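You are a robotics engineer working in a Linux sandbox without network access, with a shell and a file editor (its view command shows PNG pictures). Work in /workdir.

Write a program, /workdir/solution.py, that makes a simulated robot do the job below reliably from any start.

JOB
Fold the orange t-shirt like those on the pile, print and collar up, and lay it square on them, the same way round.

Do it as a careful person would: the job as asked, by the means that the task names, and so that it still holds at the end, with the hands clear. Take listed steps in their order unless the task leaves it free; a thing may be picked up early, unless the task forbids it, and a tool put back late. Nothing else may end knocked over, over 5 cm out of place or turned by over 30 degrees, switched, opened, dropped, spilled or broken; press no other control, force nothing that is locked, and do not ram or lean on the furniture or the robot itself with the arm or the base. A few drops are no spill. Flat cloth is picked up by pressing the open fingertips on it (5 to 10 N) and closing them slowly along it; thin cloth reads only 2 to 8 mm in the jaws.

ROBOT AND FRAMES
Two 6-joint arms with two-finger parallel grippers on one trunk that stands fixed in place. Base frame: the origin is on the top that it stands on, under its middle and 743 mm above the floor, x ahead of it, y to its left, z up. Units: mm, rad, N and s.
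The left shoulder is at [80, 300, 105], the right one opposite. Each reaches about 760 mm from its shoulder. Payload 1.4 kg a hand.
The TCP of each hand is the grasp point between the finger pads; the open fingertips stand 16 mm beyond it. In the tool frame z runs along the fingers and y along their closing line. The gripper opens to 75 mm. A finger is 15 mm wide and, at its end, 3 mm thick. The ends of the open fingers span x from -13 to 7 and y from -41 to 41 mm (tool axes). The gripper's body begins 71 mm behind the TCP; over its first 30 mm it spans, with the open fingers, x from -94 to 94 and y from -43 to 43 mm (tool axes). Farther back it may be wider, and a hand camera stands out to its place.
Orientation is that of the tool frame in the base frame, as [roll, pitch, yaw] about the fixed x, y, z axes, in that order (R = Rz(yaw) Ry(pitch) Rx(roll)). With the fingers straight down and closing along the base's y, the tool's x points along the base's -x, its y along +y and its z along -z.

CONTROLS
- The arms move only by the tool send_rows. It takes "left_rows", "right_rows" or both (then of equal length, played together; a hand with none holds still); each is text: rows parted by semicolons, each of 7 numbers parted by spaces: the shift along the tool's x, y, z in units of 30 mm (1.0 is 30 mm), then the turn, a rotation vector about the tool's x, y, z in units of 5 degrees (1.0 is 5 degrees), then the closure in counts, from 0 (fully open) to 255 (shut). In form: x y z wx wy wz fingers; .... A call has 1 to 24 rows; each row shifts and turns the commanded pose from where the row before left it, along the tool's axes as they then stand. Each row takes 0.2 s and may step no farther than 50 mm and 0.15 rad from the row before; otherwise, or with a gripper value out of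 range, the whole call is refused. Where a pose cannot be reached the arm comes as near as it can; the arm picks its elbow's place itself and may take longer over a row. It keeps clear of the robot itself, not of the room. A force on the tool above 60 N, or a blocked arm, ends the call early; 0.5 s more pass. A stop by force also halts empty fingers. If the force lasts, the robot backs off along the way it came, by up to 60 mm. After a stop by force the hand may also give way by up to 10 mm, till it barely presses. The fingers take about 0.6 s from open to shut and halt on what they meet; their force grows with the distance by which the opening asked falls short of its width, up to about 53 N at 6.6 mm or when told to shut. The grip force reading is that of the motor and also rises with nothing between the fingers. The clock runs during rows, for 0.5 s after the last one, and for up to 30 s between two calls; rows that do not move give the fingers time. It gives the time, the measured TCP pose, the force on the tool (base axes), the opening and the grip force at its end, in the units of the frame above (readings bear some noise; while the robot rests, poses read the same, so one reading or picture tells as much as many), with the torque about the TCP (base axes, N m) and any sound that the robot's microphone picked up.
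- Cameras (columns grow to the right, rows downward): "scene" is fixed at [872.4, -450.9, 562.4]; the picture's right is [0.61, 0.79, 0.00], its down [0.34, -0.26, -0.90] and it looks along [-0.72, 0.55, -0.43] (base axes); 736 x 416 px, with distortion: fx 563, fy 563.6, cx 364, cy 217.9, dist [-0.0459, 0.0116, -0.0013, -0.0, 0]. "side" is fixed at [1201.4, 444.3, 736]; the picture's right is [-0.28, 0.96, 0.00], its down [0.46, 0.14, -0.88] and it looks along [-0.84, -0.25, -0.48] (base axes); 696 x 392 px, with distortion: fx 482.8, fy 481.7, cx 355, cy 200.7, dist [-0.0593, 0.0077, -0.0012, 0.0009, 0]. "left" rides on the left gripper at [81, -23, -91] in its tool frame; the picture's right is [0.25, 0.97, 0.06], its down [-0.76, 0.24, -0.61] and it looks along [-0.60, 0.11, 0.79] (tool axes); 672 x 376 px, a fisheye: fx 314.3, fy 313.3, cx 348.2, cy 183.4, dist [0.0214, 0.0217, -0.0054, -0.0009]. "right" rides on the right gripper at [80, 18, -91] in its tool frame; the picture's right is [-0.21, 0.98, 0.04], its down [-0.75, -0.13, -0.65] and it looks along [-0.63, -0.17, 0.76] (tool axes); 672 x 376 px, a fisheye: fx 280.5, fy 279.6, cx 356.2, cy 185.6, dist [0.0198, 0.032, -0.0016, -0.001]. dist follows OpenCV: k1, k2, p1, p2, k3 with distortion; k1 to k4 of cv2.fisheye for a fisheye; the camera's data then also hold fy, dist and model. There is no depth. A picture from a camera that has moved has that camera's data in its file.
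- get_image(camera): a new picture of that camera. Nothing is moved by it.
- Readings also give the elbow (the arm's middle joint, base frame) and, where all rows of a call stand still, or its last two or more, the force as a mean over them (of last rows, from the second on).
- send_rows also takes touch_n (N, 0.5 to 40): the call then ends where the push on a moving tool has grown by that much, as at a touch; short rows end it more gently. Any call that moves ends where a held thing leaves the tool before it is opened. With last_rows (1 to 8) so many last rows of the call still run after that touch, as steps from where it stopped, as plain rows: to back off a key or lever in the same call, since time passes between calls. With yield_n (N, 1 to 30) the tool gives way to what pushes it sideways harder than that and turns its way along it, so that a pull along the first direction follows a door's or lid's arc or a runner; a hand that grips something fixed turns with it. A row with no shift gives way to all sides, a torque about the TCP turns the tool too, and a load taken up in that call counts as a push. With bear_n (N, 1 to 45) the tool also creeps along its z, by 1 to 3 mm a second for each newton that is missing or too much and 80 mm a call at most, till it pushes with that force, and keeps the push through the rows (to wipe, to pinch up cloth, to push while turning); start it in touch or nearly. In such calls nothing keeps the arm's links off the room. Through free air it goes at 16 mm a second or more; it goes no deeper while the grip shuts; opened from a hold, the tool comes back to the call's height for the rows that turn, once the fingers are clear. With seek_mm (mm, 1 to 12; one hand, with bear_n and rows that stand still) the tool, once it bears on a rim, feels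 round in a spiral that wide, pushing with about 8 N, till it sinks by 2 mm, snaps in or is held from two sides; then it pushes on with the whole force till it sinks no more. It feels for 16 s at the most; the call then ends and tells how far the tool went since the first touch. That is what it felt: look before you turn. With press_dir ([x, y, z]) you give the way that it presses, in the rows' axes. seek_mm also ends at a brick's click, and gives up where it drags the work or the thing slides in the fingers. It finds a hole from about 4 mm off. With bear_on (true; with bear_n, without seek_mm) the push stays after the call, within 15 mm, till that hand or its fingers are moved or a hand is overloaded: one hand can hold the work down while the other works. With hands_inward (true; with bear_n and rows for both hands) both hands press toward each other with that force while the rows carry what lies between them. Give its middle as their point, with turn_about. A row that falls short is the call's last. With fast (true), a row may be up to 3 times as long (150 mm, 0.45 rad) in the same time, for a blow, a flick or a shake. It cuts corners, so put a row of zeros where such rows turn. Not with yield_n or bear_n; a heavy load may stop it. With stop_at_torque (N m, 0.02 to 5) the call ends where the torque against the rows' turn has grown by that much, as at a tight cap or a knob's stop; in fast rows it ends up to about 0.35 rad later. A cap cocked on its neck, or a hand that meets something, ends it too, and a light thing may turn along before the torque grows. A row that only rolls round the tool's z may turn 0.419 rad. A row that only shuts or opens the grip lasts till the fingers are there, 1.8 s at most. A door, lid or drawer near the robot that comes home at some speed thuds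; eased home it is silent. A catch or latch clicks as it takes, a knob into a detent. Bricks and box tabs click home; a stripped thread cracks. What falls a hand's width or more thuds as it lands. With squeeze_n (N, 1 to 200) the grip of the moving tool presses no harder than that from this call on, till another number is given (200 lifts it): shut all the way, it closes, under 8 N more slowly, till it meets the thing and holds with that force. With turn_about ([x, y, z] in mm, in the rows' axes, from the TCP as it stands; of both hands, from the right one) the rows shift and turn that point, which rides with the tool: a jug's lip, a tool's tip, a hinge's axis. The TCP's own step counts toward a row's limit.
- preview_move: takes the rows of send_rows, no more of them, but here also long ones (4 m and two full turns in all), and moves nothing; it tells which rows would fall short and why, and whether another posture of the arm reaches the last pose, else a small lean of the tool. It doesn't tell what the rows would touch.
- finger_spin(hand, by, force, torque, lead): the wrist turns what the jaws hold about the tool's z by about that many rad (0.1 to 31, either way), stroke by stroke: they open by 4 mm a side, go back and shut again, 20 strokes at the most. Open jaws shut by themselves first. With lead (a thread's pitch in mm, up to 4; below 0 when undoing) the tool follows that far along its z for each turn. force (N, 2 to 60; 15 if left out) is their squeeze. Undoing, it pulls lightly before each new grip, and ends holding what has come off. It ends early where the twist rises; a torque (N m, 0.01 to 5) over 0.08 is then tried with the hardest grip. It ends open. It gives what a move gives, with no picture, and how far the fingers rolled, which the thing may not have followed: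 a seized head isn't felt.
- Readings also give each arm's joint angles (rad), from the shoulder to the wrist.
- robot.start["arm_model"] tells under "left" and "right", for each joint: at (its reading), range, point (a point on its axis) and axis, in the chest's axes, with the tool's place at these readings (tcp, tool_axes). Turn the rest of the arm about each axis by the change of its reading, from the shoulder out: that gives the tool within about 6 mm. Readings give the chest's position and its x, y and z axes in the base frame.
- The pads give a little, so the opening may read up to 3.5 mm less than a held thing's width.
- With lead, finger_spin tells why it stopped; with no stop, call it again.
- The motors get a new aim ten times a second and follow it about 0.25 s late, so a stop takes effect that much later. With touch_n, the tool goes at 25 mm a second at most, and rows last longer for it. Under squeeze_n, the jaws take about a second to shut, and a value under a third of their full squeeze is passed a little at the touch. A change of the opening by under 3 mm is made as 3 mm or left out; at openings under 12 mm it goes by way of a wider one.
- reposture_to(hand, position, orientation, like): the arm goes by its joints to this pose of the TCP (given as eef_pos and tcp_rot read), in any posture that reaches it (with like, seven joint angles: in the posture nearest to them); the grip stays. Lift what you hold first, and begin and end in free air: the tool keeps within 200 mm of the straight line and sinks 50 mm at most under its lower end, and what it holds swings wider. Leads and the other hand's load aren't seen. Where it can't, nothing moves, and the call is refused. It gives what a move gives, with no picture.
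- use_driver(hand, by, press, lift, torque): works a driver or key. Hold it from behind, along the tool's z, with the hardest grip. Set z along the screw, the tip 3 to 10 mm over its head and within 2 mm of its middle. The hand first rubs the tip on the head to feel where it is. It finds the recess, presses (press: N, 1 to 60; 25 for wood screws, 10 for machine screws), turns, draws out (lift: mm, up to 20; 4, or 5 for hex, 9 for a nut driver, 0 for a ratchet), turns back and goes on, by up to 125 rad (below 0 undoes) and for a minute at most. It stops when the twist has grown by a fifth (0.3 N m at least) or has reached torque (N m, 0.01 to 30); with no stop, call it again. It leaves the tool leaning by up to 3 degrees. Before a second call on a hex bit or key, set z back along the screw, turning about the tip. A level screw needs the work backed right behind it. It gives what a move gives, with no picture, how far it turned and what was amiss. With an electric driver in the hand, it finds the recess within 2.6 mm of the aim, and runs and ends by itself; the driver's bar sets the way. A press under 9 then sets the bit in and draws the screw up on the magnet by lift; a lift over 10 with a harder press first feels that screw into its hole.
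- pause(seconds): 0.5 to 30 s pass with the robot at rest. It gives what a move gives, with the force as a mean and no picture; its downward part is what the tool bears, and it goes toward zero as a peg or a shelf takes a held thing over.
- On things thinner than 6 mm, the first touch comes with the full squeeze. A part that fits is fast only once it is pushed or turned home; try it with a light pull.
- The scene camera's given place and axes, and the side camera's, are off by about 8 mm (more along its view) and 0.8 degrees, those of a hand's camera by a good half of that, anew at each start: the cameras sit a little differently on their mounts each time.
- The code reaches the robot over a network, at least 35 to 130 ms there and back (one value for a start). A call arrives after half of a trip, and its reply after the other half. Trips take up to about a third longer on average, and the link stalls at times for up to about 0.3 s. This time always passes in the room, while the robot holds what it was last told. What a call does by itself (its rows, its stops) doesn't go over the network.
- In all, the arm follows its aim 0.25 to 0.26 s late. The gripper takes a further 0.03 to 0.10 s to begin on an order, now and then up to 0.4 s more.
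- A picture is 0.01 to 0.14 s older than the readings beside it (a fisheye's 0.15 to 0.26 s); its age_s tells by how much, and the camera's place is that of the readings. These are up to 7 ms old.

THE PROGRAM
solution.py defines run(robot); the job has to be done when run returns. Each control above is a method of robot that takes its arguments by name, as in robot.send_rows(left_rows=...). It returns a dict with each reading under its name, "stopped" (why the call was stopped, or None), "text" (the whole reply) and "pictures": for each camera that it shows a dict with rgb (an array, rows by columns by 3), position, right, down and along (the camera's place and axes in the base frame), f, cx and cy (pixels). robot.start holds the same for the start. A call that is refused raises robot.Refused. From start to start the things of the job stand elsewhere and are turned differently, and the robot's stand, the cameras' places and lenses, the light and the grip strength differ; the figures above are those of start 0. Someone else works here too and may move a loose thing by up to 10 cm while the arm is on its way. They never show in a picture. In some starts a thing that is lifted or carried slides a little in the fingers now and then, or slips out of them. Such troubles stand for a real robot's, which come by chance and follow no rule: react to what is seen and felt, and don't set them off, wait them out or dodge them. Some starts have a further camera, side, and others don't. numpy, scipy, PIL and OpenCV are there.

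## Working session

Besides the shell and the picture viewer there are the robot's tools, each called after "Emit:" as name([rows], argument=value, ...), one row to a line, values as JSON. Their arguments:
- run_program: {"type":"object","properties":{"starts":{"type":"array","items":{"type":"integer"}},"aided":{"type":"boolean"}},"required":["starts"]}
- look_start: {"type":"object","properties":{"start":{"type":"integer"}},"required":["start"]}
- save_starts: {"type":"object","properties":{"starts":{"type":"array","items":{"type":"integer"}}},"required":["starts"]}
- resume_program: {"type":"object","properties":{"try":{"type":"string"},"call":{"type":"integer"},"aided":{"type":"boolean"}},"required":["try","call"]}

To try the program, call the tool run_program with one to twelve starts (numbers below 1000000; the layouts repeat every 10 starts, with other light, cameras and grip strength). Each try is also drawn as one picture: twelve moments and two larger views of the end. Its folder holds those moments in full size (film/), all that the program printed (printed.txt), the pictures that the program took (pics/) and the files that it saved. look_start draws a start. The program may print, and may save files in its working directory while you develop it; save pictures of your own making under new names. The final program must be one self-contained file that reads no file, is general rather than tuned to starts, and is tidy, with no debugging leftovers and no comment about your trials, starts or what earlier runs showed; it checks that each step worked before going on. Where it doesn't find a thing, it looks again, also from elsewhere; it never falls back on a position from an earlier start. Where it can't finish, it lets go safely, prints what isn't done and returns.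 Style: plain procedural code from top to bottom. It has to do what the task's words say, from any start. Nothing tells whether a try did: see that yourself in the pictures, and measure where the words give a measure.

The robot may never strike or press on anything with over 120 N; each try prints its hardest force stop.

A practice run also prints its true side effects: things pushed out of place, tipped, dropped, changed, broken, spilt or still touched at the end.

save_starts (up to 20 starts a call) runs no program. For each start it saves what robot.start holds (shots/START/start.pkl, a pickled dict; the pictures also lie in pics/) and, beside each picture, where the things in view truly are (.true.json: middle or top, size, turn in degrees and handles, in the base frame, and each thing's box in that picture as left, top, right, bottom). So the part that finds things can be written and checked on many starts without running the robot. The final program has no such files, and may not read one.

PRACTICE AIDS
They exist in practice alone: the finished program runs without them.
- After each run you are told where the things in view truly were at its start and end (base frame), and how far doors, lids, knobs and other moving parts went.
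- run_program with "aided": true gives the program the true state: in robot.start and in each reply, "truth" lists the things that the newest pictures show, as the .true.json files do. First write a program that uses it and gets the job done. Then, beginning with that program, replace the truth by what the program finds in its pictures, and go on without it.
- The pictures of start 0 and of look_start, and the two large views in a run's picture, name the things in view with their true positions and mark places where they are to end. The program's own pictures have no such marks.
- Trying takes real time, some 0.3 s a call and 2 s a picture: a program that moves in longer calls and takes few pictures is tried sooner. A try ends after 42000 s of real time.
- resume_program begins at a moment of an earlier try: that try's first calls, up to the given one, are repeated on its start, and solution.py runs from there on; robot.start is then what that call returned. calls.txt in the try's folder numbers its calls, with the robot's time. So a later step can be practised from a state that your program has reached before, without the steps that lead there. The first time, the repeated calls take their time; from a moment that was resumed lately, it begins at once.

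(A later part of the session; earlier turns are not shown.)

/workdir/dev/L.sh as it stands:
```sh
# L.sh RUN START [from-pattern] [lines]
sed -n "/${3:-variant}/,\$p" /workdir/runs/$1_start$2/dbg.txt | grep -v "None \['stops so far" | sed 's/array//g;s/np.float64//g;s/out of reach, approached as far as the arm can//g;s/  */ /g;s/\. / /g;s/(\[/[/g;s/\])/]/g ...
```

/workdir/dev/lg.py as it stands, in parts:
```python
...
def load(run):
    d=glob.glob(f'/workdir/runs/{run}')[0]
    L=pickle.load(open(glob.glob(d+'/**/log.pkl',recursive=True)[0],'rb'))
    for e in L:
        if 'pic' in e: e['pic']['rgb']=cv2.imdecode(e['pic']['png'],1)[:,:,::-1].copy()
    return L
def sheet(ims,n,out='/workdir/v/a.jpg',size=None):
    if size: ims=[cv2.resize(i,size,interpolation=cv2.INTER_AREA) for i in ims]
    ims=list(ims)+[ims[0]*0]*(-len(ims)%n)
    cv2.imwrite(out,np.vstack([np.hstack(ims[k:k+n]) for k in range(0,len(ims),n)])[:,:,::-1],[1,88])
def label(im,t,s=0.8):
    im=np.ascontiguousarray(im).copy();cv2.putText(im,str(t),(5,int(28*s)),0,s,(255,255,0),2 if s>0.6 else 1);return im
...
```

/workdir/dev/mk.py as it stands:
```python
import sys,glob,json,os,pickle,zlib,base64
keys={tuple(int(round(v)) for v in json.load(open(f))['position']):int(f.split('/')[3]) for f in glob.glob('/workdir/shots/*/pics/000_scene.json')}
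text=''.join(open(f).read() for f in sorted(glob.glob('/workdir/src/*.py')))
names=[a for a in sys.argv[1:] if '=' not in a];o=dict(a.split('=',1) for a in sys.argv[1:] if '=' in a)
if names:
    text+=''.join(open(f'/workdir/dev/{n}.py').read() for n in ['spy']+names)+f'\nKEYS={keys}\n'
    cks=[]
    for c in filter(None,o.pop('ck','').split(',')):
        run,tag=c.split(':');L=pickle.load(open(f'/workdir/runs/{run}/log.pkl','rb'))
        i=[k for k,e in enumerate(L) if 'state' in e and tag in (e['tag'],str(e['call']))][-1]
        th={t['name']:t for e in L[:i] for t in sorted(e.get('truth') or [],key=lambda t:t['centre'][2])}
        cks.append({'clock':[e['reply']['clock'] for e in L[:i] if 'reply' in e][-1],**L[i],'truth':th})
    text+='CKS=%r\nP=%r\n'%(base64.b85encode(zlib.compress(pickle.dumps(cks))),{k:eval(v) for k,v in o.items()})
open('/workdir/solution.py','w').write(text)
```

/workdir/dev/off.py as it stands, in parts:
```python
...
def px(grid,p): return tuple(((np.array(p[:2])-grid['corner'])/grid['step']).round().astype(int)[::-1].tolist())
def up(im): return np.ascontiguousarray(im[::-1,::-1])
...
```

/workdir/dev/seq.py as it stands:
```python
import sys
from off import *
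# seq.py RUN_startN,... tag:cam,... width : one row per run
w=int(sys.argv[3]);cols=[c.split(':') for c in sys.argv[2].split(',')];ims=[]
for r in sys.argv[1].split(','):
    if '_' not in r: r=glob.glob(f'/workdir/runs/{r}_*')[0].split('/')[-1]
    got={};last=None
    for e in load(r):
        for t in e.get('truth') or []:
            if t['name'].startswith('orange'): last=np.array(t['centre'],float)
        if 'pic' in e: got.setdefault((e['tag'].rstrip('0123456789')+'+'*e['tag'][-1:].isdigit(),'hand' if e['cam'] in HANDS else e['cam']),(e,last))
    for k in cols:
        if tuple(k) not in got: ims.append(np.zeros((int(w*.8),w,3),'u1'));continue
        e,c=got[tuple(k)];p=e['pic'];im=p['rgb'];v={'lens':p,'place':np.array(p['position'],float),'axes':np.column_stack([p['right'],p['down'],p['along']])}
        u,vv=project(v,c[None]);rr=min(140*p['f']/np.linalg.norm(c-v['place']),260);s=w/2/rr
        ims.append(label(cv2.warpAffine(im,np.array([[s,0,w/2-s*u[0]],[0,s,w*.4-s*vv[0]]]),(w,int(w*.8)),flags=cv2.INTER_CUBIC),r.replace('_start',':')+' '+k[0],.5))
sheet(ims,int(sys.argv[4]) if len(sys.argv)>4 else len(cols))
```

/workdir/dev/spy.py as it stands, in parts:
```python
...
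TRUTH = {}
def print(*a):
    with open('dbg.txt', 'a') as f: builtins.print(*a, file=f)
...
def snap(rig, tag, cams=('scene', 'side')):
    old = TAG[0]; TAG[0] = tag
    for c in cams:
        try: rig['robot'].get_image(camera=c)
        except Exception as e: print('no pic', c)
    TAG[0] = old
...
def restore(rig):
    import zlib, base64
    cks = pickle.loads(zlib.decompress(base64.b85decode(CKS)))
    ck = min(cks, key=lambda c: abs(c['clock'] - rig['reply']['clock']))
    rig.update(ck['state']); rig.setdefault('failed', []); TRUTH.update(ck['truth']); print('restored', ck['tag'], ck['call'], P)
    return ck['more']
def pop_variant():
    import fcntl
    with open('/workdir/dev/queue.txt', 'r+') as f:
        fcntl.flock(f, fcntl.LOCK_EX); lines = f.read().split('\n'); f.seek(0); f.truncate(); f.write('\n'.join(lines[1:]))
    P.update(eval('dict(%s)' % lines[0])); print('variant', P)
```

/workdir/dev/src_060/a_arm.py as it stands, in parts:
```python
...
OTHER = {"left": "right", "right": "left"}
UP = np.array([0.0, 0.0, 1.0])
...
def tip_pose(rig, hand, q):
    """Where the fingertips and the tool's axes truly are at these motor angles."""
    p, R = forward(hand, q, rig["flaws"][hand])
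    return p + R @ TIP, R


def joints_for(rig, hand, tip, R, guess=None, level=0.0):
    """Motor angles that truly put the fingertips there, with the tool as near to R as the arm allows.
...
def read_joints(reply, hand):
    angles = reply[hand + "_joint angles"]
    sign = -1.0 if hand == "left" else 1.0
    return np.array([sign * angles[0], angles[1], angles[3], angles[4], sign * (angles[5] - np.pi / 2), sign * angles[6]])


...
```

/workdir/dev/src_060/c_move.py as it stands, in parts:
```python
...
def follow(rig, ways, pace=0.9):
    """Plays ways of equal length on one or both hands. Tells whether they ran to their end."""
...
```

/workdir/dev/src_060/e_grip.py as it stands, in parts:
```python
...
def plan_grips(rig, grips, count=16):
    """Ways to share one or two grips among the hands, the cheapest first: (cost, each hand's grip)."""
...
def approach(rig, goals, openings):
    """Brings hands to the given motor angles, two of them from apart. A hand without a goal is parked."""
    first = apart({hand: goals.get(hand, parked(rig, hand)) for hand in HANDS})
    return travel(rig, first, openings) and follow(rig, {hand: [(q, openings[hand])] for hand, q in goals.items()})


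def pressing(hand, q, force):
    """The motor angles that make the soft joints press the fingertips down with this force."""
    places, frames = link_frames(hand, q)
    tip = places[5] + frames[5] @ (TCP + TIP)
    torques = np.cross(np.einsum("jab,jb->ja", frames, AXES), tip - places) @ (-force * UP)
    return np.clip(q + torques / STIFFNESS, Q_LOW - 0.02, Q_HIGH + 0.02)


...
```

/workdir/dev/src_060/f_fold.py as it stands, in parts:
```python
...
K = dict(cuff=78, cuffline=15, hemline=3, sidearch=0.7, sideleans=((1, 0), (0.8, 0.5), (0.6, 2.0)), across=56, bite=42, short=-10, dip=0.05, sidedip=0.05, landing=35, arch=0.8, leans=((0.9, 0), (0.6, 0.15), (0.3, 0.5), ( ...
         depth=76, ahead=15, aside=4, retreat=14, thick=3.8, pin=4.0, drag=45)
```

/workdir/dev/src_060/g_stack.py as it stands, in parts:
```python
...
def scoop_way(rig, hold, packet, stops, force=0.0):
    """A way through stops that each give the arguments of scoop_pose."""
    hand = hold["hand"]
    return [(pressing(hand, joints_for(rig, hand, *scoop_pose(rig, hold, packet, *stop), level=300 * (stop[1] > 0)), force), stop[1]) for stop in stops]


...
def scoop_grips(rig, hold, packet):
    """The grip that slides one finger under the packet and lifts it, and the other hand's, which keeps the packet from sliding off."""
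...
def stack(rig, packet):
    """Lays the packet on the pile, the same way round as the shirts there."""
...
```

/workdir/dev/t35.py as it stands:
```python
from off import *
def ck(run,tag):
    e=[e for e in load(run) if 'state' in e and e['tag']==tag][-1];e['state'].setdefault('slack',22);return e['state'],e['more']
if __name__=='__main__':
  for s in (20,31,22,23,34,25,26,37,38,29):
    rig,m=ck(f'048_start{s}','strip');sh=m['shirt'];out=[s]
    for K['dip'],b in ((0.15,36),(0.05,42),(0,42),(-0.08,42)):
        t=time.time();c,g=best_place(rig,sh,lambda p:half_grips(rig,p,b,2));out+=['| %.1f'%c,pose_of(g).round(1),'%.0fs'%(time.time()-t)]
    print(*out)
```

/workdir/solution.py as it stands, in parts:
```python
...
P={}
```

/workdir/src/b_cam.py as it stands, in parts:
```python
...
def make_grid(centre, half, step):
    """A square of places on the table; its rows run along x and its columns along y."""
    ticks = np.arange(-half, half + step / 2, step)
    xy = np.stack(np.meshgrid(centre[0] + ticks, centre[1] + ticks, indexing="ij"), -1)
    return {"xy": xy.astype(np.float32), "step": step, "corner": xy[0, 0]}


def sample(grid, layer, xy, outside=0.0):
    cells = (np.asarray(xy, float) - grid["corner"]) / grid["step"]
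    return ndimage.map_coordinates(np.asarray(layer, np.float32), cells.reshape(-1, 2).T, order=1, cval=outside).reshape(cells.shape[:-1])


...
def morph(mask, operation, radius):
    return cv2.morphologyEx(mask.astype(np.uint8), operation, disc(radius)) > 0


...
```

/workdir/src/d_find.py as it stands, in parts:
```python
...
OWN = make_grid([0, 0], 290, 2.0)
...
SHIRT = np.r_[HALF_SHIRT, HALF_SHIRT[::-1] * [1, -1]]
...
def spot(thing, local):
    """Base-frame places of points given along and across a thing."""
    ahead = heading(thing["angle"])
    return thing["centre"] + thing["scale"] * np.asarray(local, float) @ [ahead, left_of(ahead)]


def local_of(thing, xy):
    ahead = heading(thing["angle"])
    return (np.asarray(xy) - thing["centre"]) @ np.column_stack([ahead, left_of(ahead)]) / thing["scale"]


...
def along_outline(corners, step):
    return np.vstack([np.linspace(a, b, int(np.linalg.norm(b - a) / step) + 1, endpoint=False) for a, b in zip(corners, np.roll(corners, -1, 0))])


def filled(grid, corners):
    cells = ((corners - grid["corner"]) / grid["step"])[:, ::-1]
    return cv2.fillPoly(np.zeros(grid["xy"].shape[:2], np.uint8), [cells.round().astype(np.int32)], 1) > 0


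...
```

```bash
cd /workdir/dev && cat > e18.py <<'E'

def where(rig, packet):
    o = TRUTH['orange club t-shirt']; f = lambda x: ' '.join('%d' % round(v) for v in np.ravel(x))
    return 'mean %s neck %s %d top %d hem %s' % (f(local_of(packet, o['centre'][:2])), f(local_of(packet, o['neck'][:2])), o['neck'][2] - rig['table'], o['top_z'] - rig['table'], f(local_of(packet, np.array(o['own_corners'])[:2, :2])))
def main(rig):
    """P['path']: parts, each a list of (along, across, height, skew, force)"""
    pop_variant(); K.update(P)
    packet = restore(rig)['packet']
    hand, flip, skew = P['hold']; length = packet['size'][0]; other = OTHER[hand]
    hold = {"hand": hand, "flip": flip, "skew": skew, "steep": 0.3, "hang": length - 76, "at": np.array([length / 2 - 76, 0])}
    plan = plan_grips(rig, scoop_grips(rig, hold, packet))[0][1]
    at = np.r_[spot(packet, (P.get('pinat', 30 - length / 2), 0)), plan[other]["tips"][0][2]]
    pin = [(pressing(other, joints_for(rig, other, at + height * UP, plan[other]["R"], level=300), force), 70) for height, force in ((100, 0), (50, 0), (15, 0), (0, K["pin"]))]
    def q(u, v, h, s, f): return scoop_way(rig, {**hold, 'skew': s, 'at': np.array([u, v])}, packet, [(h, 75, 0)], f)[0]
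    u, v, h, s, f = P['path'][0][0]
    down = [q(u, v, h, s, 0) for h in (70, 40, 18, 6)]
    approach(rig, {hand: down[0][0], other: pin[0][0]}, {hand: 75, other: 70}); follow(rig, {other: pin}); follow(rig, {hand: down})
    last = np.array(P['path'][0][0], float)
    for n, part in enumerate(P['path']):
        way = []
        for p in np.array(part, float):
            way += [q(*x) for x in np.linspace(last, p, int(np.linalg.norm((p - last) * [1, 1, 1, 80, 0]) / P.get('step', 9.6)) + 2)[1:]]; last = p
        follow(rig, {hand: way}); snap(rig, 'in' + 'abcdefghij'[n], [hand, 'scene'])
        tip, R = tip_pose(rig, hand, read_joints(rig['reply'], hand)); low = tip - R[:, 1] * np.sign(R[2, 1]) * 37.5
        print('    low', local_of(packet, low[:2]).round(), (low[2] - rig['table']).round(1), 'tilt %.2f roll %.2f' % (np.arccos(-R[2, 2]), R[2, 0]), where(rig, packet))
E
cat > queue.txt <<'E'
hold=('left',0,0.0),path=[[(125,0,0,0,2),(74,0,0,0,2)],[(72,0,16,0,0),(66,0,18,0,0)],[(105,0,16,0,0),(105,0,0,0,2)],[(60,0,0,0,2)],[(10,0,0,0,2),(24,0,0,0,2)]]
hold=('left',0,0.0),path=[[(125,-72,0,0,2),(62,-66,0,0,2)],[(45,-45,0,0,2)],[(30,-22,0,0,2)],[(12,6,0,0,2)],[(24,0,0,0,2)]]
hold=('left',0,0.0),path=[[(125,-90,0,-0.7,2),(80,-55,0,-0.7,2)],[(60,-35,0,-0.7,2)],[(40,-15,0,-0.7,2)],[(20,4,0,-0.7,2)],[(20,0,0,0,2),(24,0,0,0,2)]]
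E
python mk.py w e9 e18 ck=060_start48:scoop
```

```text
(no output)
```

Emit:
resume_program(try="060_start48", call=347, aided=true)

```text
start 48: the program ran to its end; ended at 478 s after 19 calls; force stops 0; side effects: club tee is still touched; picture: runs/064_start48/film.png
truly, at the start (base frame, mm): orange club t-shirt middle [321.0, 184.0, -6.0], its own corners (two of the hem, then the upper outer ends) [[575.0, 197.0, -6.0], [409.0, -55.0, -6.0], [109.0, 47.0, -5.0], [363.0, 432.0, -5.0]], the middle of its top edge [170.0, 283.0, -6.0], 100% lying open; folded club t-shirt middle [587.0, 413.0, 33.0]; folded club t-shirt middle [583.0, 410.0, 14.0]; shirt board middle [583.0, 411.0, -2.0], turned 81.0 degrees; shirt basket middle [332.0, 605.0, 25.0], turned 64.0 degrees
truly, at the end (base frame, mm): orange club t-shirt middle [358.0, 87.0, 8.0], its own corners (two of the hem, then the upper outer ends) [[321.0, 134.0, 3.0], [355.0, 135.0, 15.0], [301.0, 108.0, 4.0], [398.0, 114.0, 6.0]], the middle of its top edge [334.0, 120.0, -6.0], 23% lying open; folded club t-shirt middle [583.0, 410.0, 14.0]; shirt board middle [583.0, 411.0, -2.0], turned 81.0 degrees; folded club t-shirt middle [587.0, 413.0, 33.0]
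```

Emit:
resume_program(try="060_start48", call=347, aided=true)

```text
start 48: the program ran to its end; ended at 476 s after 19 calls; force stops 0; side effects: club tee is still touched; picture: runs/065_start48/film.png
truly, at the start (base frame, mm): orange club t-shirt middle [321.0, 184.0, -6.0], its own corners (two of the hem, then the upper outer ends) [[575.0, 197.0, -6.0], [409.0, -55.0, -6.0], [109.0, 47.0, -5.0], [363.0, 432.0, -5.0]], the middle of its top edge [170.0, 283.0, -6.0], 100% lying open; folded club t-shirt middle [587.0, 413.0, 33.0]; folded club t-shirt middle [583.0, 410.0, 14.0]; shirt board middle [583.0, 411.0, -2.0], turned 81.0 degrees; shirt basket middle [332.0, 605.0, 25.0], turned 64.0 degrees
truly, at the end (base frame, mm): orange club t-shirt middle [350.0, 88.0, 6.0], its own corners (two of the hem, then the upper outer ends) [[292.0, 153.0, 9.0], [333.0, 147.0, 20.0], [291.0, 105.0, 3.0], [389.0, 116.0, 7.0]], the middle of its top edge [305.0, 171.0, 21.0], 25% lying open; folded club t-shirt middle [583.0, 410.0, 14.0]; shirt board middle [583.0, 411.0, -2.0], turned 81.0 degrees; folded club t-shirt middle [587.0, 413.0, 33.0]
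```

Emit:
resume_program(try="060_start48", call=347, aided=true)

```text
start 48: the program ran to its end; ended at 476 s after 19 calls; force stops 0; side effects: club tee is still touched; picture: runs/066_start48/film.png
truly, at the start (base frame, mm): orange club t-shirt middle [321.0, 184.0, -6.0], its own corners (two of the hem, then the upper outer ends) [[575.0, 197.0, -6.0], [409.0, -55.0, -6.0], [109.0, 47.0, -5.0], [363.0, 432.0, -5.0]], the middle of its top edge [170.0, 283.0, -6.0], 100% lying open; folded club t-shirt middle [587.0, 413.0, 33.0]; folded club t-shirt middle [583.0, 410.0, 14.0]; shirt board middle [583.0, 411.0, -2.0], turned 81.0 degrees; shirt basket middle [332.0, 605.0, 25.0], turned 64.0 degrees
truly, at the end (base frame, mm): orange club t-shirt middle [353.0, 91.0, 6.0], its own corners (two of the hem, then the upper outer ends) [[304.0, 159.0, 7.0], [341.0, 152.0, 19.0], [296.0, 111.0, 2.0], [394.0, 117.0, 7.0]], the middle of its top edge [315.0, 172.0, 8.0], 25% lying open; folded club t-shirt middle [596.0, 394.0, 13.0]; folded club t-shirt middle [599.0, 397.0, 32.0]; shirt board middle [583.0, 411.0, -2.0], turned 81.0 degrees
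```

```bash
cd /workdir/dev && for r in 064 065 066; do echo $r; W=170 bash L.sh $r 48 variant 60 | grep -E 'low|TRUE|NOTE|Err' ; done; python seq.py 064_start48,065_start48,066_start48 ina:hand,inb:hand,inc:hand,ind:hand,ine:hand,ine:scene 320
```

```text
064
 low [78 -2.] 2.1 tilt 1.22 roll 0.00 mean -14 2 neck 73 9 0 top 37 hem 70 26 55 -19
 low [67 2.] 22.0 tilt 1.24 roll 0.01 mean -15 2 neck 72 8 6 top 42 hem 70 26 55 -19
 low [106 0.] 2.0 tilt 1.22 roll -0.00 mean -14 2 neck 83 10 0 top 36 hem 70 26 55 -19
 low [62 -2.] 2.3 tilt 1.22 roll -0.00 mean -15 2 neck 58 10 0 top 39 hem 67 24 51 -18
 low [23 -0.] 2.1 tilt 1.23 roll -0.01 mean -23 2 neck 17 12 0 top 48 hem 35 20 23 -13
065
 low [ 67 -71.] 2.4 tilt 1.22 roll -0.00 mean -14 2 neck 86 9 1 top 35 hem 70 26 55 -19
 low [ 49 -53.] 2.1 tilt 1.22 roll -0.02 mean -15 2 neck 86 8 2 top 41 hem 70 25 54 -19
 low [ 33 -30.] 2.5 tilt 1.22 roll -0.02 mean -15 3 neck 82 7 13 top 38 hem 69 26 48 -11
 low [15 -1.] 2.1 tilt 1.22 roll -0.01 mean -20 9 neck 71 20 29 top 49 hem 62 37 37 6
 low [23 -1.] 2.4 tilt 1.22 roll -0.01 mean -19 9 neck 75 21 27 top 48 hem 63 40 42 4
066
 low [ 85 -60.] 2.9 tilt 1.22 roll -0.06 mean -14 2 neck 86 10 1 top 35 hem 70 26 55 -19
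 low [ 65 -43.] 2.8 tilt 1.22 roll -0.04 mean -15 2 neck 86 9 1 top 38 hem 70 26 54 -19
 low [ 45 -23.] 2.7 tilt 1.22 roll -0.03 mean -16 2 neck 83 6 2 top 42 hem 68 25 51 -18
 low [26 -6.] 3.4 tilt 1.21 roll -0.03 mean -17 4 neck 76 5 5 top 44 hem 66 26 45 -12
 low [24 -4.] 2.0 tilt 1.23 roll -0.01 mean -17 5 neck 72 12 14 top 39 hem 64 27 44 -5
```

View /workdir/v/a.jpg

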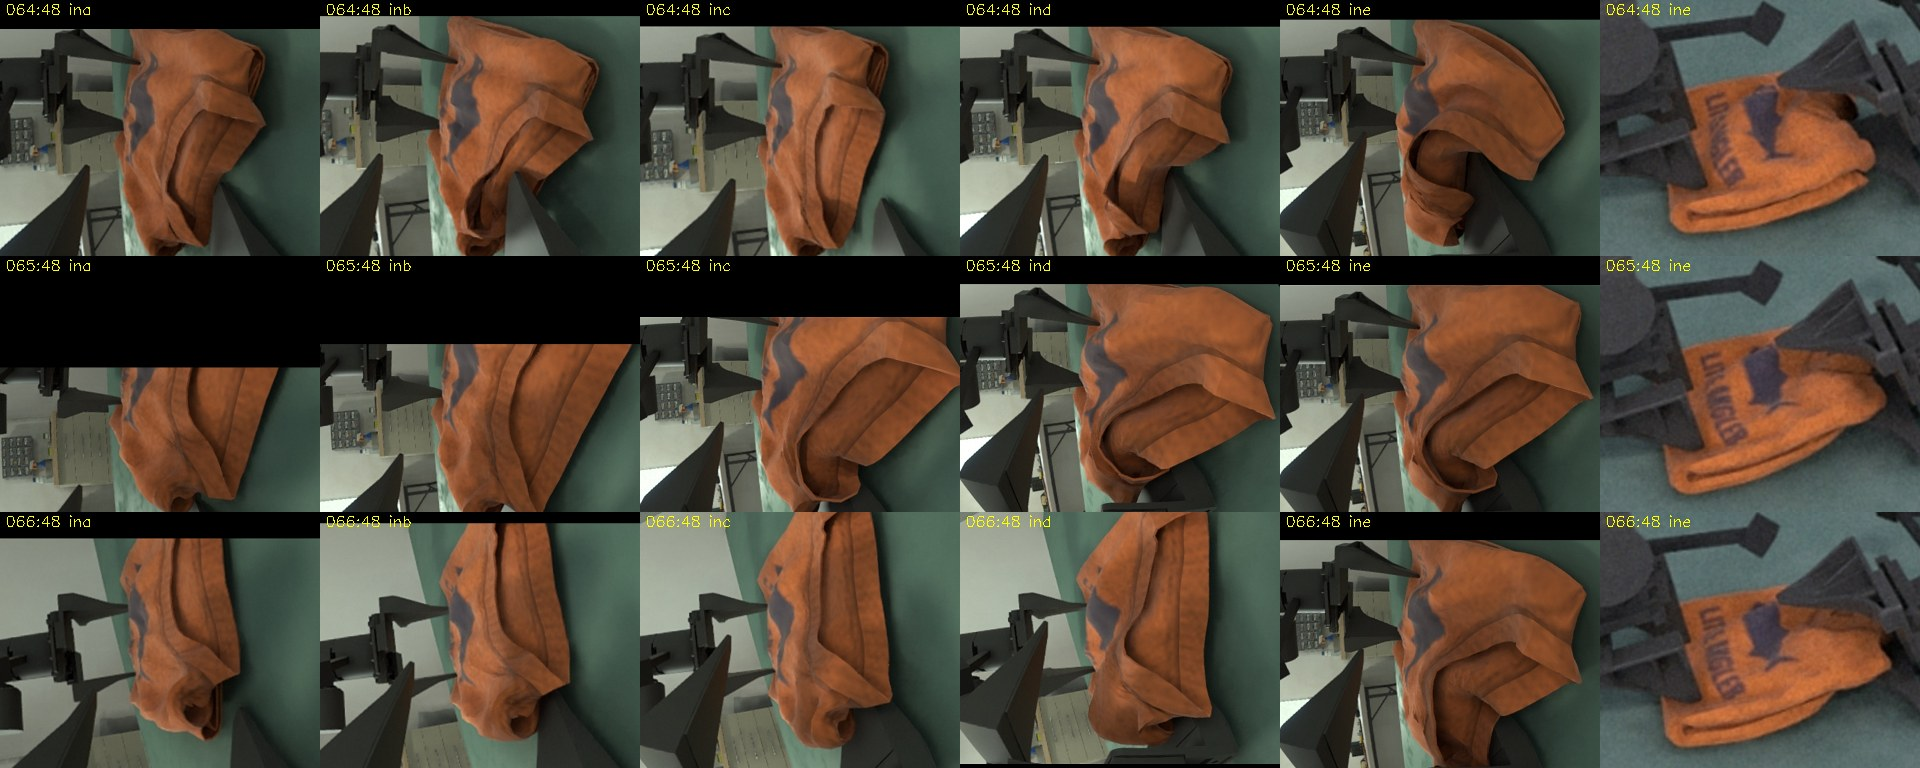

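```bash
cd /workdir/dev && python story.py 060:30,40,46 7 280; for s in 30 40; do W=170 bash L.sh 060 $s 'CHECKPOINT flat' 90 | grep -E '^choose|edges|pinch|slide|short' | grep -v None | head -24; done
```

```text
short 0 slack 22 area 29891
choose 0.0 limit 4.0 [(0.0)], {'left': ([252., 193.], [1., 0., 0.], [ 0., 0., -1.]), 'right': ([351., 0.], [0.38, 0.92, 0 ], [ 0., 0., -1.])})
slide 12
 edges [[-149, -149, -149, -225, -157], [151, 149, 147, 139, 95]]
short 3 slack 22 area 29701
choose 1.3 limit 2.6 [(1.3)], {'left': ([452., 145.], [ 1 , 0.06, -0.05], [-0.04, -0.2 , -0.98]), 'right': ([ 393., -108.], [-0.95, -0.31, 0.05], [-0.05, -0 , -1 ])})
== pinch True call 115 clock 140.8 real 475
 edges [[-77, -79, -79, -75, -75], [151, 153, 151, 145, 99]]
short 2 slack 22 area 21252
choose 0.1 limit 4.0 [(0.1)], {'left': ([314., 153.], [1., 0., 0.], [ 0., 0., -1.]), 'right': ([179., -51.], [0.71, 0.71, 0 ], [ 0.14, -0.14, -0.98])})
slide 12
 edges [[-39, -49, -49, -47, -47], [147, 153, 181, 159, 119]]
short 31 slack 22 area 19093
choose 0.0 limit 40.0 [(0.0)], {'left': ([361., 215.], [0.38, 0.92, 0 ], [ 0., 0., -1.]), 'right': ([334., 33.], [0.38, 0.92, 0 ], [ 0., 0., -1.])})
slide 12
 edges [[-67, -71, -69, -69, -71], [69, 151, 159, 155, 109]]
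short 18 slack 22 area 20374
choose 0.2 limit 1.5 [(0.2)], {'right': ([285., -35.], [-0.64, 0.77, 0.05], [ 0.27, 0.28, -0.92]), 'left': ([464., 123.], [ 0.64, -0.77, -0.05], [ 0.12, 0.16, -0.98])})
== pinch True call 189 clock 240.3 real 1086
 edges [[-83, -85, -85, -85, -89], [81, 83, 89, 89, 81]]
short 4 slack 22 area 16182
choose 0.0 limit 4.0 [(0.0)], {'right': ([189., 28.], [0.38, 0.92, 0 ], [ 0., 0., -1.]), 'left': ([354., 170.], [1., 0., 0.], [ 0., 0., -1.])})
slide 12
 edges [[-85, -83, -83, -85, -89], [81, 83, 87, 87, 81]]
short 0 slack 22 area 29769
choose 0.0 limit 4.0 [(0.0)], {'left': ([255., 192.], [1., 0., 0.], [ 0., 0., -1.]), 'right': ([353., -3.], [0.38, 0.92, 0 ], [ 0., 0., -1.])})
slide 12
 edges [[-147, -149, -149, -225, -153], [147, 147, 143, 133, 93]]
short 6 slack 22 area 29141
choose 1.4 limit 2.3 [(1.4)], {'left': ([454., 145.], [ 1 , 0.06, -0.05], [-0.04, -0.2 , -0.98]), 'right': ([ 397., -110.], [-0.95, -0.31, 0.05], [-0.05, -0 , -1 ])})
== pinch True call 115 clock 149.5 real 507
 edges [[-79, -79, -75, -77, -79], [149, 151, 155, 145, 99]]
short 4 slack 22 area 21150
choose 0.0 limit 4.0 [(0.0)], {'left': ([272., 161.], [1., 0., 0.], [ 0., 0., -1.]), 'right': ([279., -58.], [0.38, 0.92, 0 ], [ 0., 0., -1.])})
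slide 12
 edges [[-69, -71, -73, -77, -77], [147, 153, 155, 147, 101]]
short 13 slack 22 area 20379
choose 1.0 limit 2.3 [(1.0)], {'left': ([241., 241.], [-0.99, 0.16, -0.05], [-0.02, -0.39, -0.92]), 'right': ([200., -6.], [-0.99, 0.16, -0.05], [ 0.11, 0.38, -0.92])})
== pinch True call 165 clock 222.5 real 932
 edges [[-89, -85, -85, -85, -85], [81, 85, 89, 87, 77]]
short 8 slack 22 area 16078
choose 0.2 limit 4.0 [(0.2)], {'left': ([397., 235.], [0.92, 0.38, 0 ], [-0.08, 0.18, -0.98]), 'right': ([273., 55.], [0.71, 0.71, 0 ], [ 0.28, -0.28, -0.92])})
slide 12
 edges [[-85, -87, -85, -83, -81], [79, 85, 89, 87, 75]]
short 10 slack 22 area 15912
choose 3.2 limit 4.5 [(3.2)], {'left': ([176., 9.], [0.87, 0.49, 0.05], [ 0.31, -0.47, -0.82]), 'right': ([232., -88.], [0.97, 0.25, 0.05], [-0.06, 0.4 , -0.92])})
== pinch True call 217 clock 314.4 real 1481
```

View /workdir/v/a.jpg

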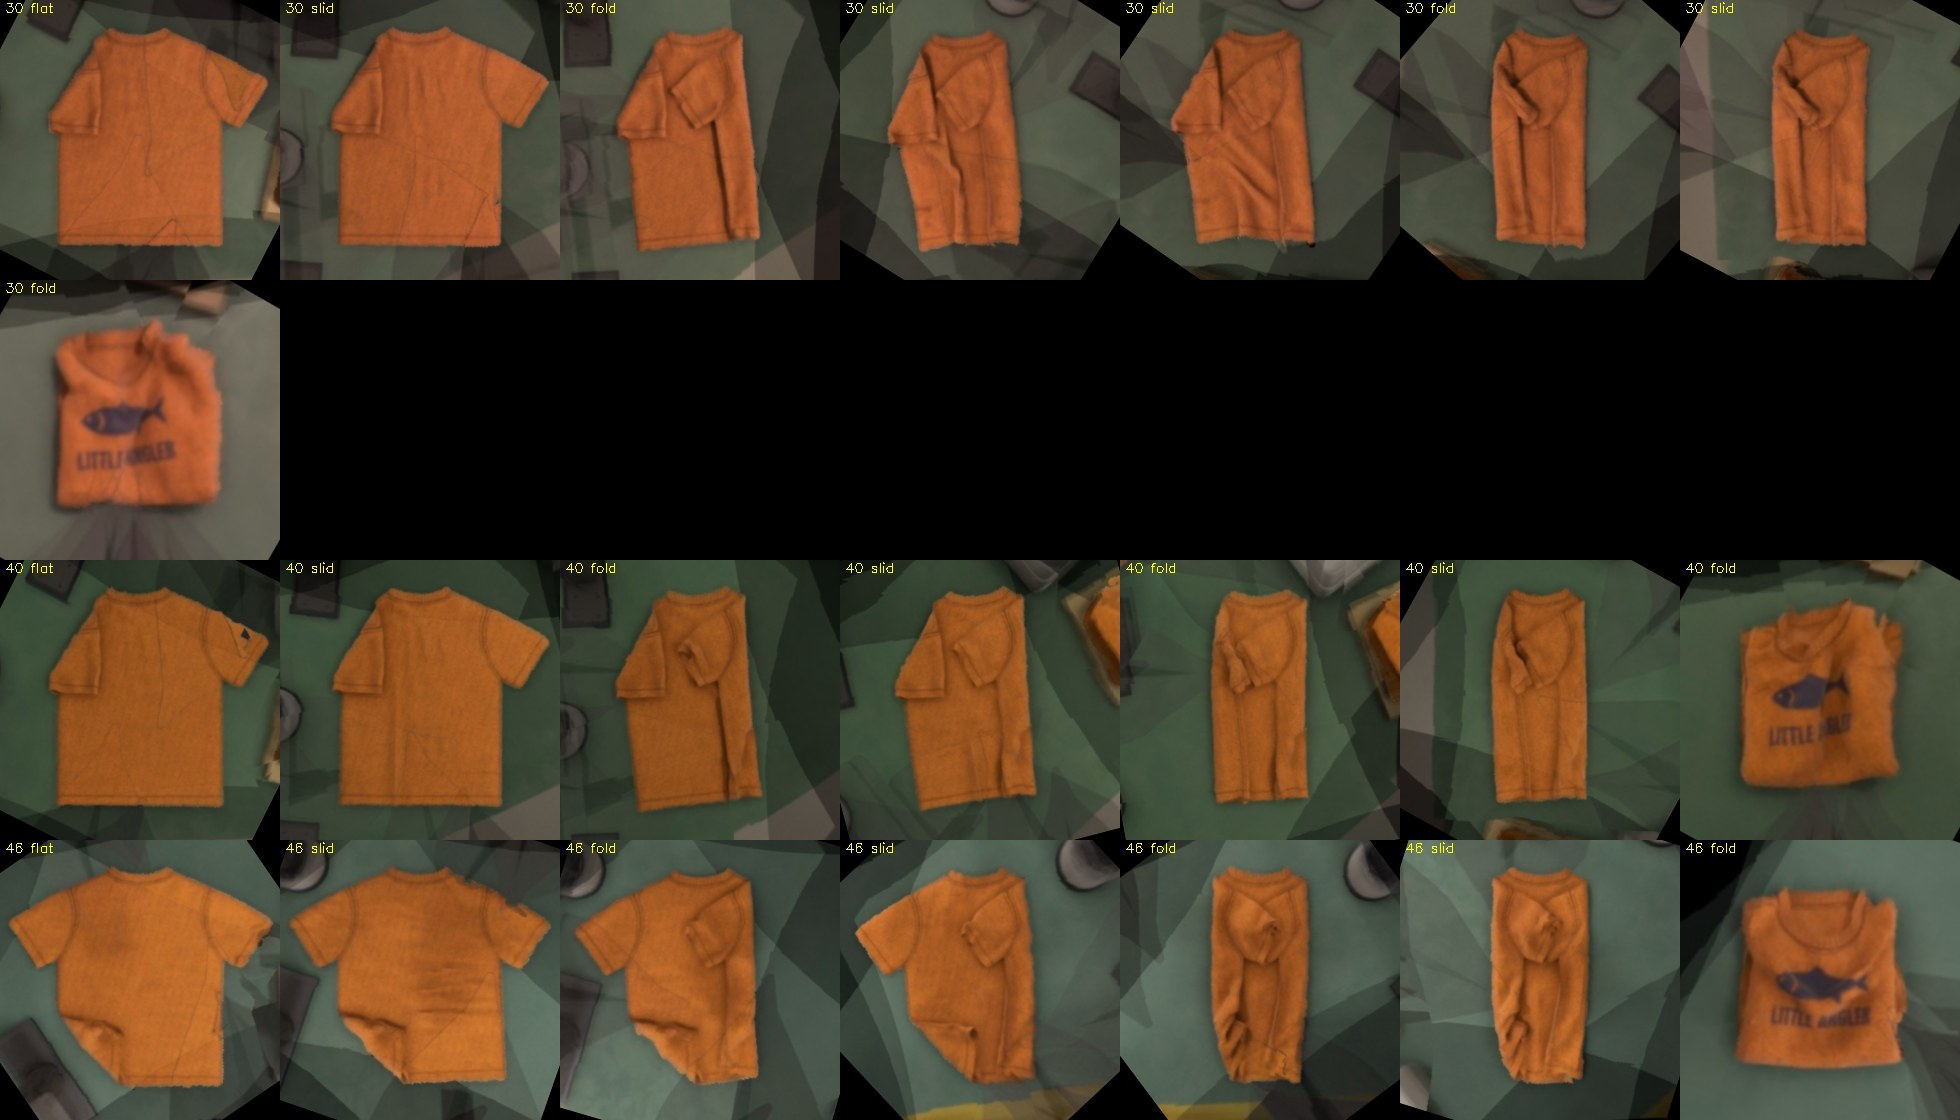

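```bash
cd /workdir/dev && cat story.py; cat > strip.py <<'E'
from t35 import *
# strip.py RUN_startN,... : flat, strip (rgb, height), packet (rgb, height)
w=int(sys.argv[2]);cols=[]
def draw(e,c,a,half,layer,top=60):
    m=e['map'];rgb=cv2.imdecode(m['rgb'],1);k=len(rgb)
    if layer=='h': rgb=(cv2.applyColorMap(np.clip(m['height']*255./top,0,255).astype('u1'),cv2.COLORMAP_TURBO)[:,:,::-1]*np.unpackbits(m['cloth'])[:k*k].reshape(k,k,1)).astype('u1')
    g=np.linspace(half,-half,w);xy=spot({'centre':c,'angle':a,'scale':1},np.stack(np.meshgrid(g,g,indexing='ij'),-1))
    p=((xy-m['corner'])/m['step']).astype('f4');return cv2.remap(rgb,p[...,1],p[...,0],cv2.INTER_CUBIC)
for r in sys.argv[1].split(','):
    r=r.replace(':','_start');L=load(r);col=[]
    for tag,key,half,layers in (('flat','shirt',260,'h'),('strip','shirt',220,'ch'),('packet','packet',125,'ch')):
        i=[k for k,e in enumerate(L) if 'state' in e and e['tag']==tag]
        if not i: col+=[np.zeros((w,w,3),'u1')]*len(layers);continue
        t=L[i[0]]['more'][key];e=[e for e in L[:i[0]] if 'map' in e][-1]
        col+=[draw(e,t['centre'],t['angle'],half,l,30 if tag=='flat' else 60) for l in layers]
    cols.append(label(np.vstack(col),r.replace('_start',':'),.5))
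sheet(cols,len(cols))
E
python strip.py 047:10,047:0,048:20,060:30,060:40,048:25,060:45,060:46,060:56,060:48 196
```

```text
import sys
from off import *
# story.py RUN:starts ncols width [h] : every map of the open shirt and the first of the packet, collar up
run,starts=sys.argv[1].split(':');n=int(sys.argv[2]);w=int(sys.argv[3]);H=len(sys.argv)>4 and 'h' in sys.argv[4];key=len(sys.argv)>4 and 'k' in sys.argv[4];ims=[]
if not starts: starts=','.join(sorted([d.split('start')[1] for d in glob.glob(f'/workdir/runs/{run}_*')],key=lambda s:(int(s)%10,int(s))))
def draw(e,c,a,half):
    m=e['map'];rgb=cv2.imdecode(m['rgb'],1);k=len(rgb)
    if H: rgb=(cv2.applyColorMap(np.clip(m['height']*255./45,0,255).astype('u1'),cv2.COLORMAP_TURBO)[:,:,::-1]*np.unpackbits(m['cloth'])[:k*k].reshape(k,k,1)).astype('u1')
    g=np.linspace(half,-half,w);xy=spot({'centre':c,'angle':a,'scale':1},np.stack(np.meshgrid(g,g,indexing='ij'),-1))
    p=((xy-m['corner'])/m['step']).astype('f4');return cv2.remap(cv2.GaussianBlur(rgb,(3,3),.6),p[...,1],p[...,0],cv2.INTER_LINEAR)
for s in starts.split(','):
    row=[]
    for e in [e for e in load(f'{run}_start{s}') if 'map' in e and e['tag'] not in ('pile','laid')]:
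        l=e['lines'][0];neck=(l[len(l)//2]+l[len(l)//2-1])/2;hem=(l[0]+l[-1])/2
        row.append((e['tag'],label(draw(e,(neck+hem)/2,angle_of(neck-hem),255 if len(l)>12 else 150),s+' '+e['tag'],.45)))
        if len(l)==12: break
    if key:
        f=[i for i,(t,_) in enumerate(row) if t=='fold' or t.startswith(('lead','pinch'))]+[len(row)-1]*3
        row=[row[i] for i in (0,f[0]-1,f[0],len(row)-2,len(row)-1)]
    ims+=[i for _,i in row]
    if not key: ims+=[np.zeros((w,w,3),'u1')]*(-len(row)%n)
sheet(ims,n)
```

View /workdir/v/a.jpg

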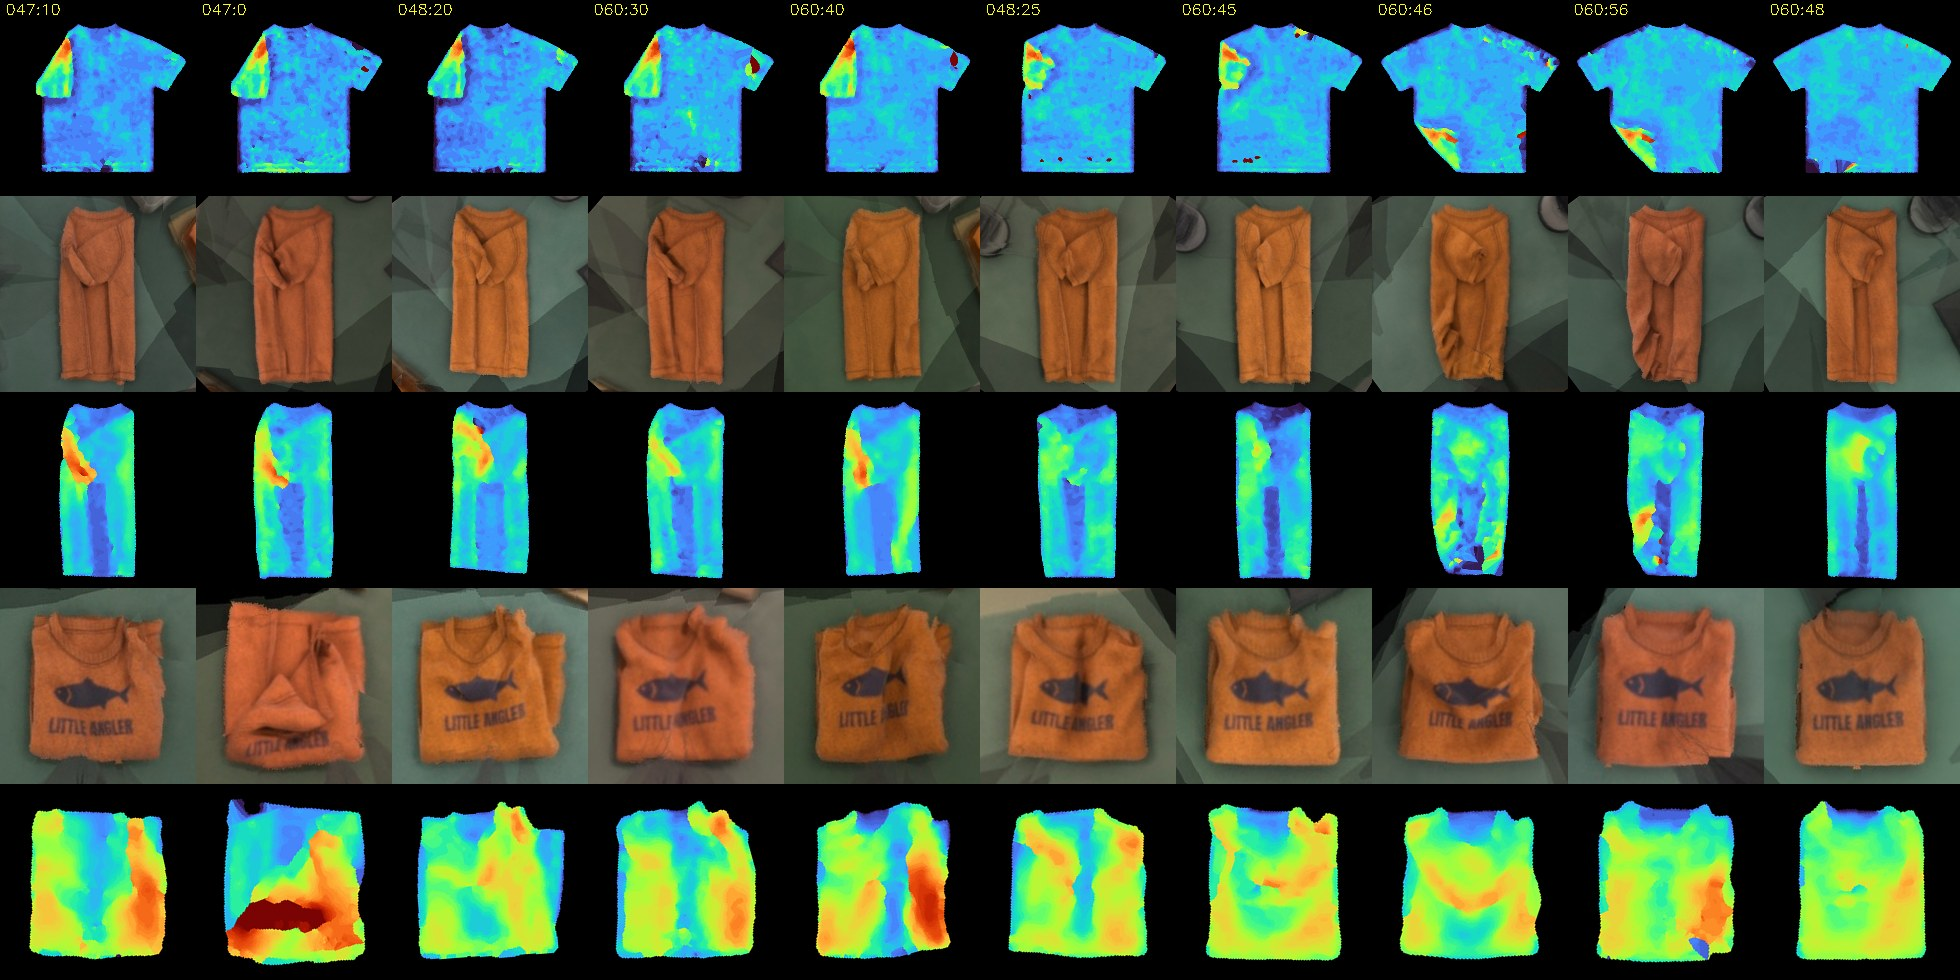

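```bash
cd /workdir/dev && cat > t45.py <<'E'
from t35 import *
def flat(r):
    L=load(r);i=[k for k,e in enumerate(L) if 'state' in e and e['tag']=='flat'][0];e=[e for e in L[:i] if 'map' in e][-1];m=e['map']
    rgb=cv2.imdecode(m['rgb'],1);k=len(rgb);half=(k-1)*m['step']/2
    chart={'grid':make_grid(m['corner']+half,half,m['step']),'rgb':rgb,'height':m['height'],'cloth':np.unpackbits(m['cloth'])[:k*k].reshape(k,k)>0}
    return L[i]['state'],{**L[i]['more']['shirt'],'chart':chart}
def flaps(shirt):
    labels, count = ndimage.label(morph(filled(OWN, SHIRT) & ~shirt["cloth"], cv2.MORPH_OPEN, 6))
    for label in range(1, count + 1):
        missing = labels == label
        rim = OWN["xy"][morph(missing, cv2.MORPH_DILATE, 1) & shirt["cloth"]]
        if len(rim) < 10: continue
        middle, across = rim.mean(0), np.linalg.svd(rim - rim.mean(0))[2][1]
        out = across * np.sign((OWN["xy"][missing].mean(0) - middle) @ across)
        yield middle, out, missing.sum()*4
if __name__=='__main__':
  ims=[];ims2=[]
  for r in '060_start40 060_start45 060_start46 060_start43 060_start49 060_start42'.split():
    rig,s=flat(r);c=s['chart'];g=make_grid([0,0],260,1.25)
    rgb=np.dstack([sample(c['grid'],c['rgb'][...,k],spot(s,g['xy'])) for k in range(3)]).astype('u1')
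    h=cv2.applyColorMap(np.clip(sample(c['grid'],c['height']*c['cloth'],spot(s,g['xy']))*255/30,0,255).astype('u1'),cv2.COLORMAP_TURBO)[:,:,::-1].copy()
    for mid,out,a in flaps(s):
        p=along_outline(SHIRT,6);d=(p-mid)@out;p=(p-np.outer(2*d-14,out))[d>14];print(r,mid,out,a,d.max(),s['scale'])
        for q in p:
            for im in (rgb,h): cv2.circle(im,px(g,q),1,(255,255,255),-1)
    ims.append(np.vstack([up(rgb),up(h)]))
  sheet([cv2.resize(i,None,fx=.8,fy=.8,interpolation=cv2.INTER_AREA) for i in ims],6)
E
python t45.py
```

```text
060_start40 [ 93.14 130.55] [0.53 0.85] 10388 97.23199911740357 0.9941530410854333
060_start45 [ 92.85 146.  ] [0.03 1.  ] 7916 94.25900692673483 0.9964274140476596
060_start46 [-140.15   90.41] [-0.68  0.74] 6868 85.10319079836836 0.9993366589628041
060_start49 [ 94.   199.47] [0.16 0.99] 1156 41.29366374169149 0.9968889135478982
```

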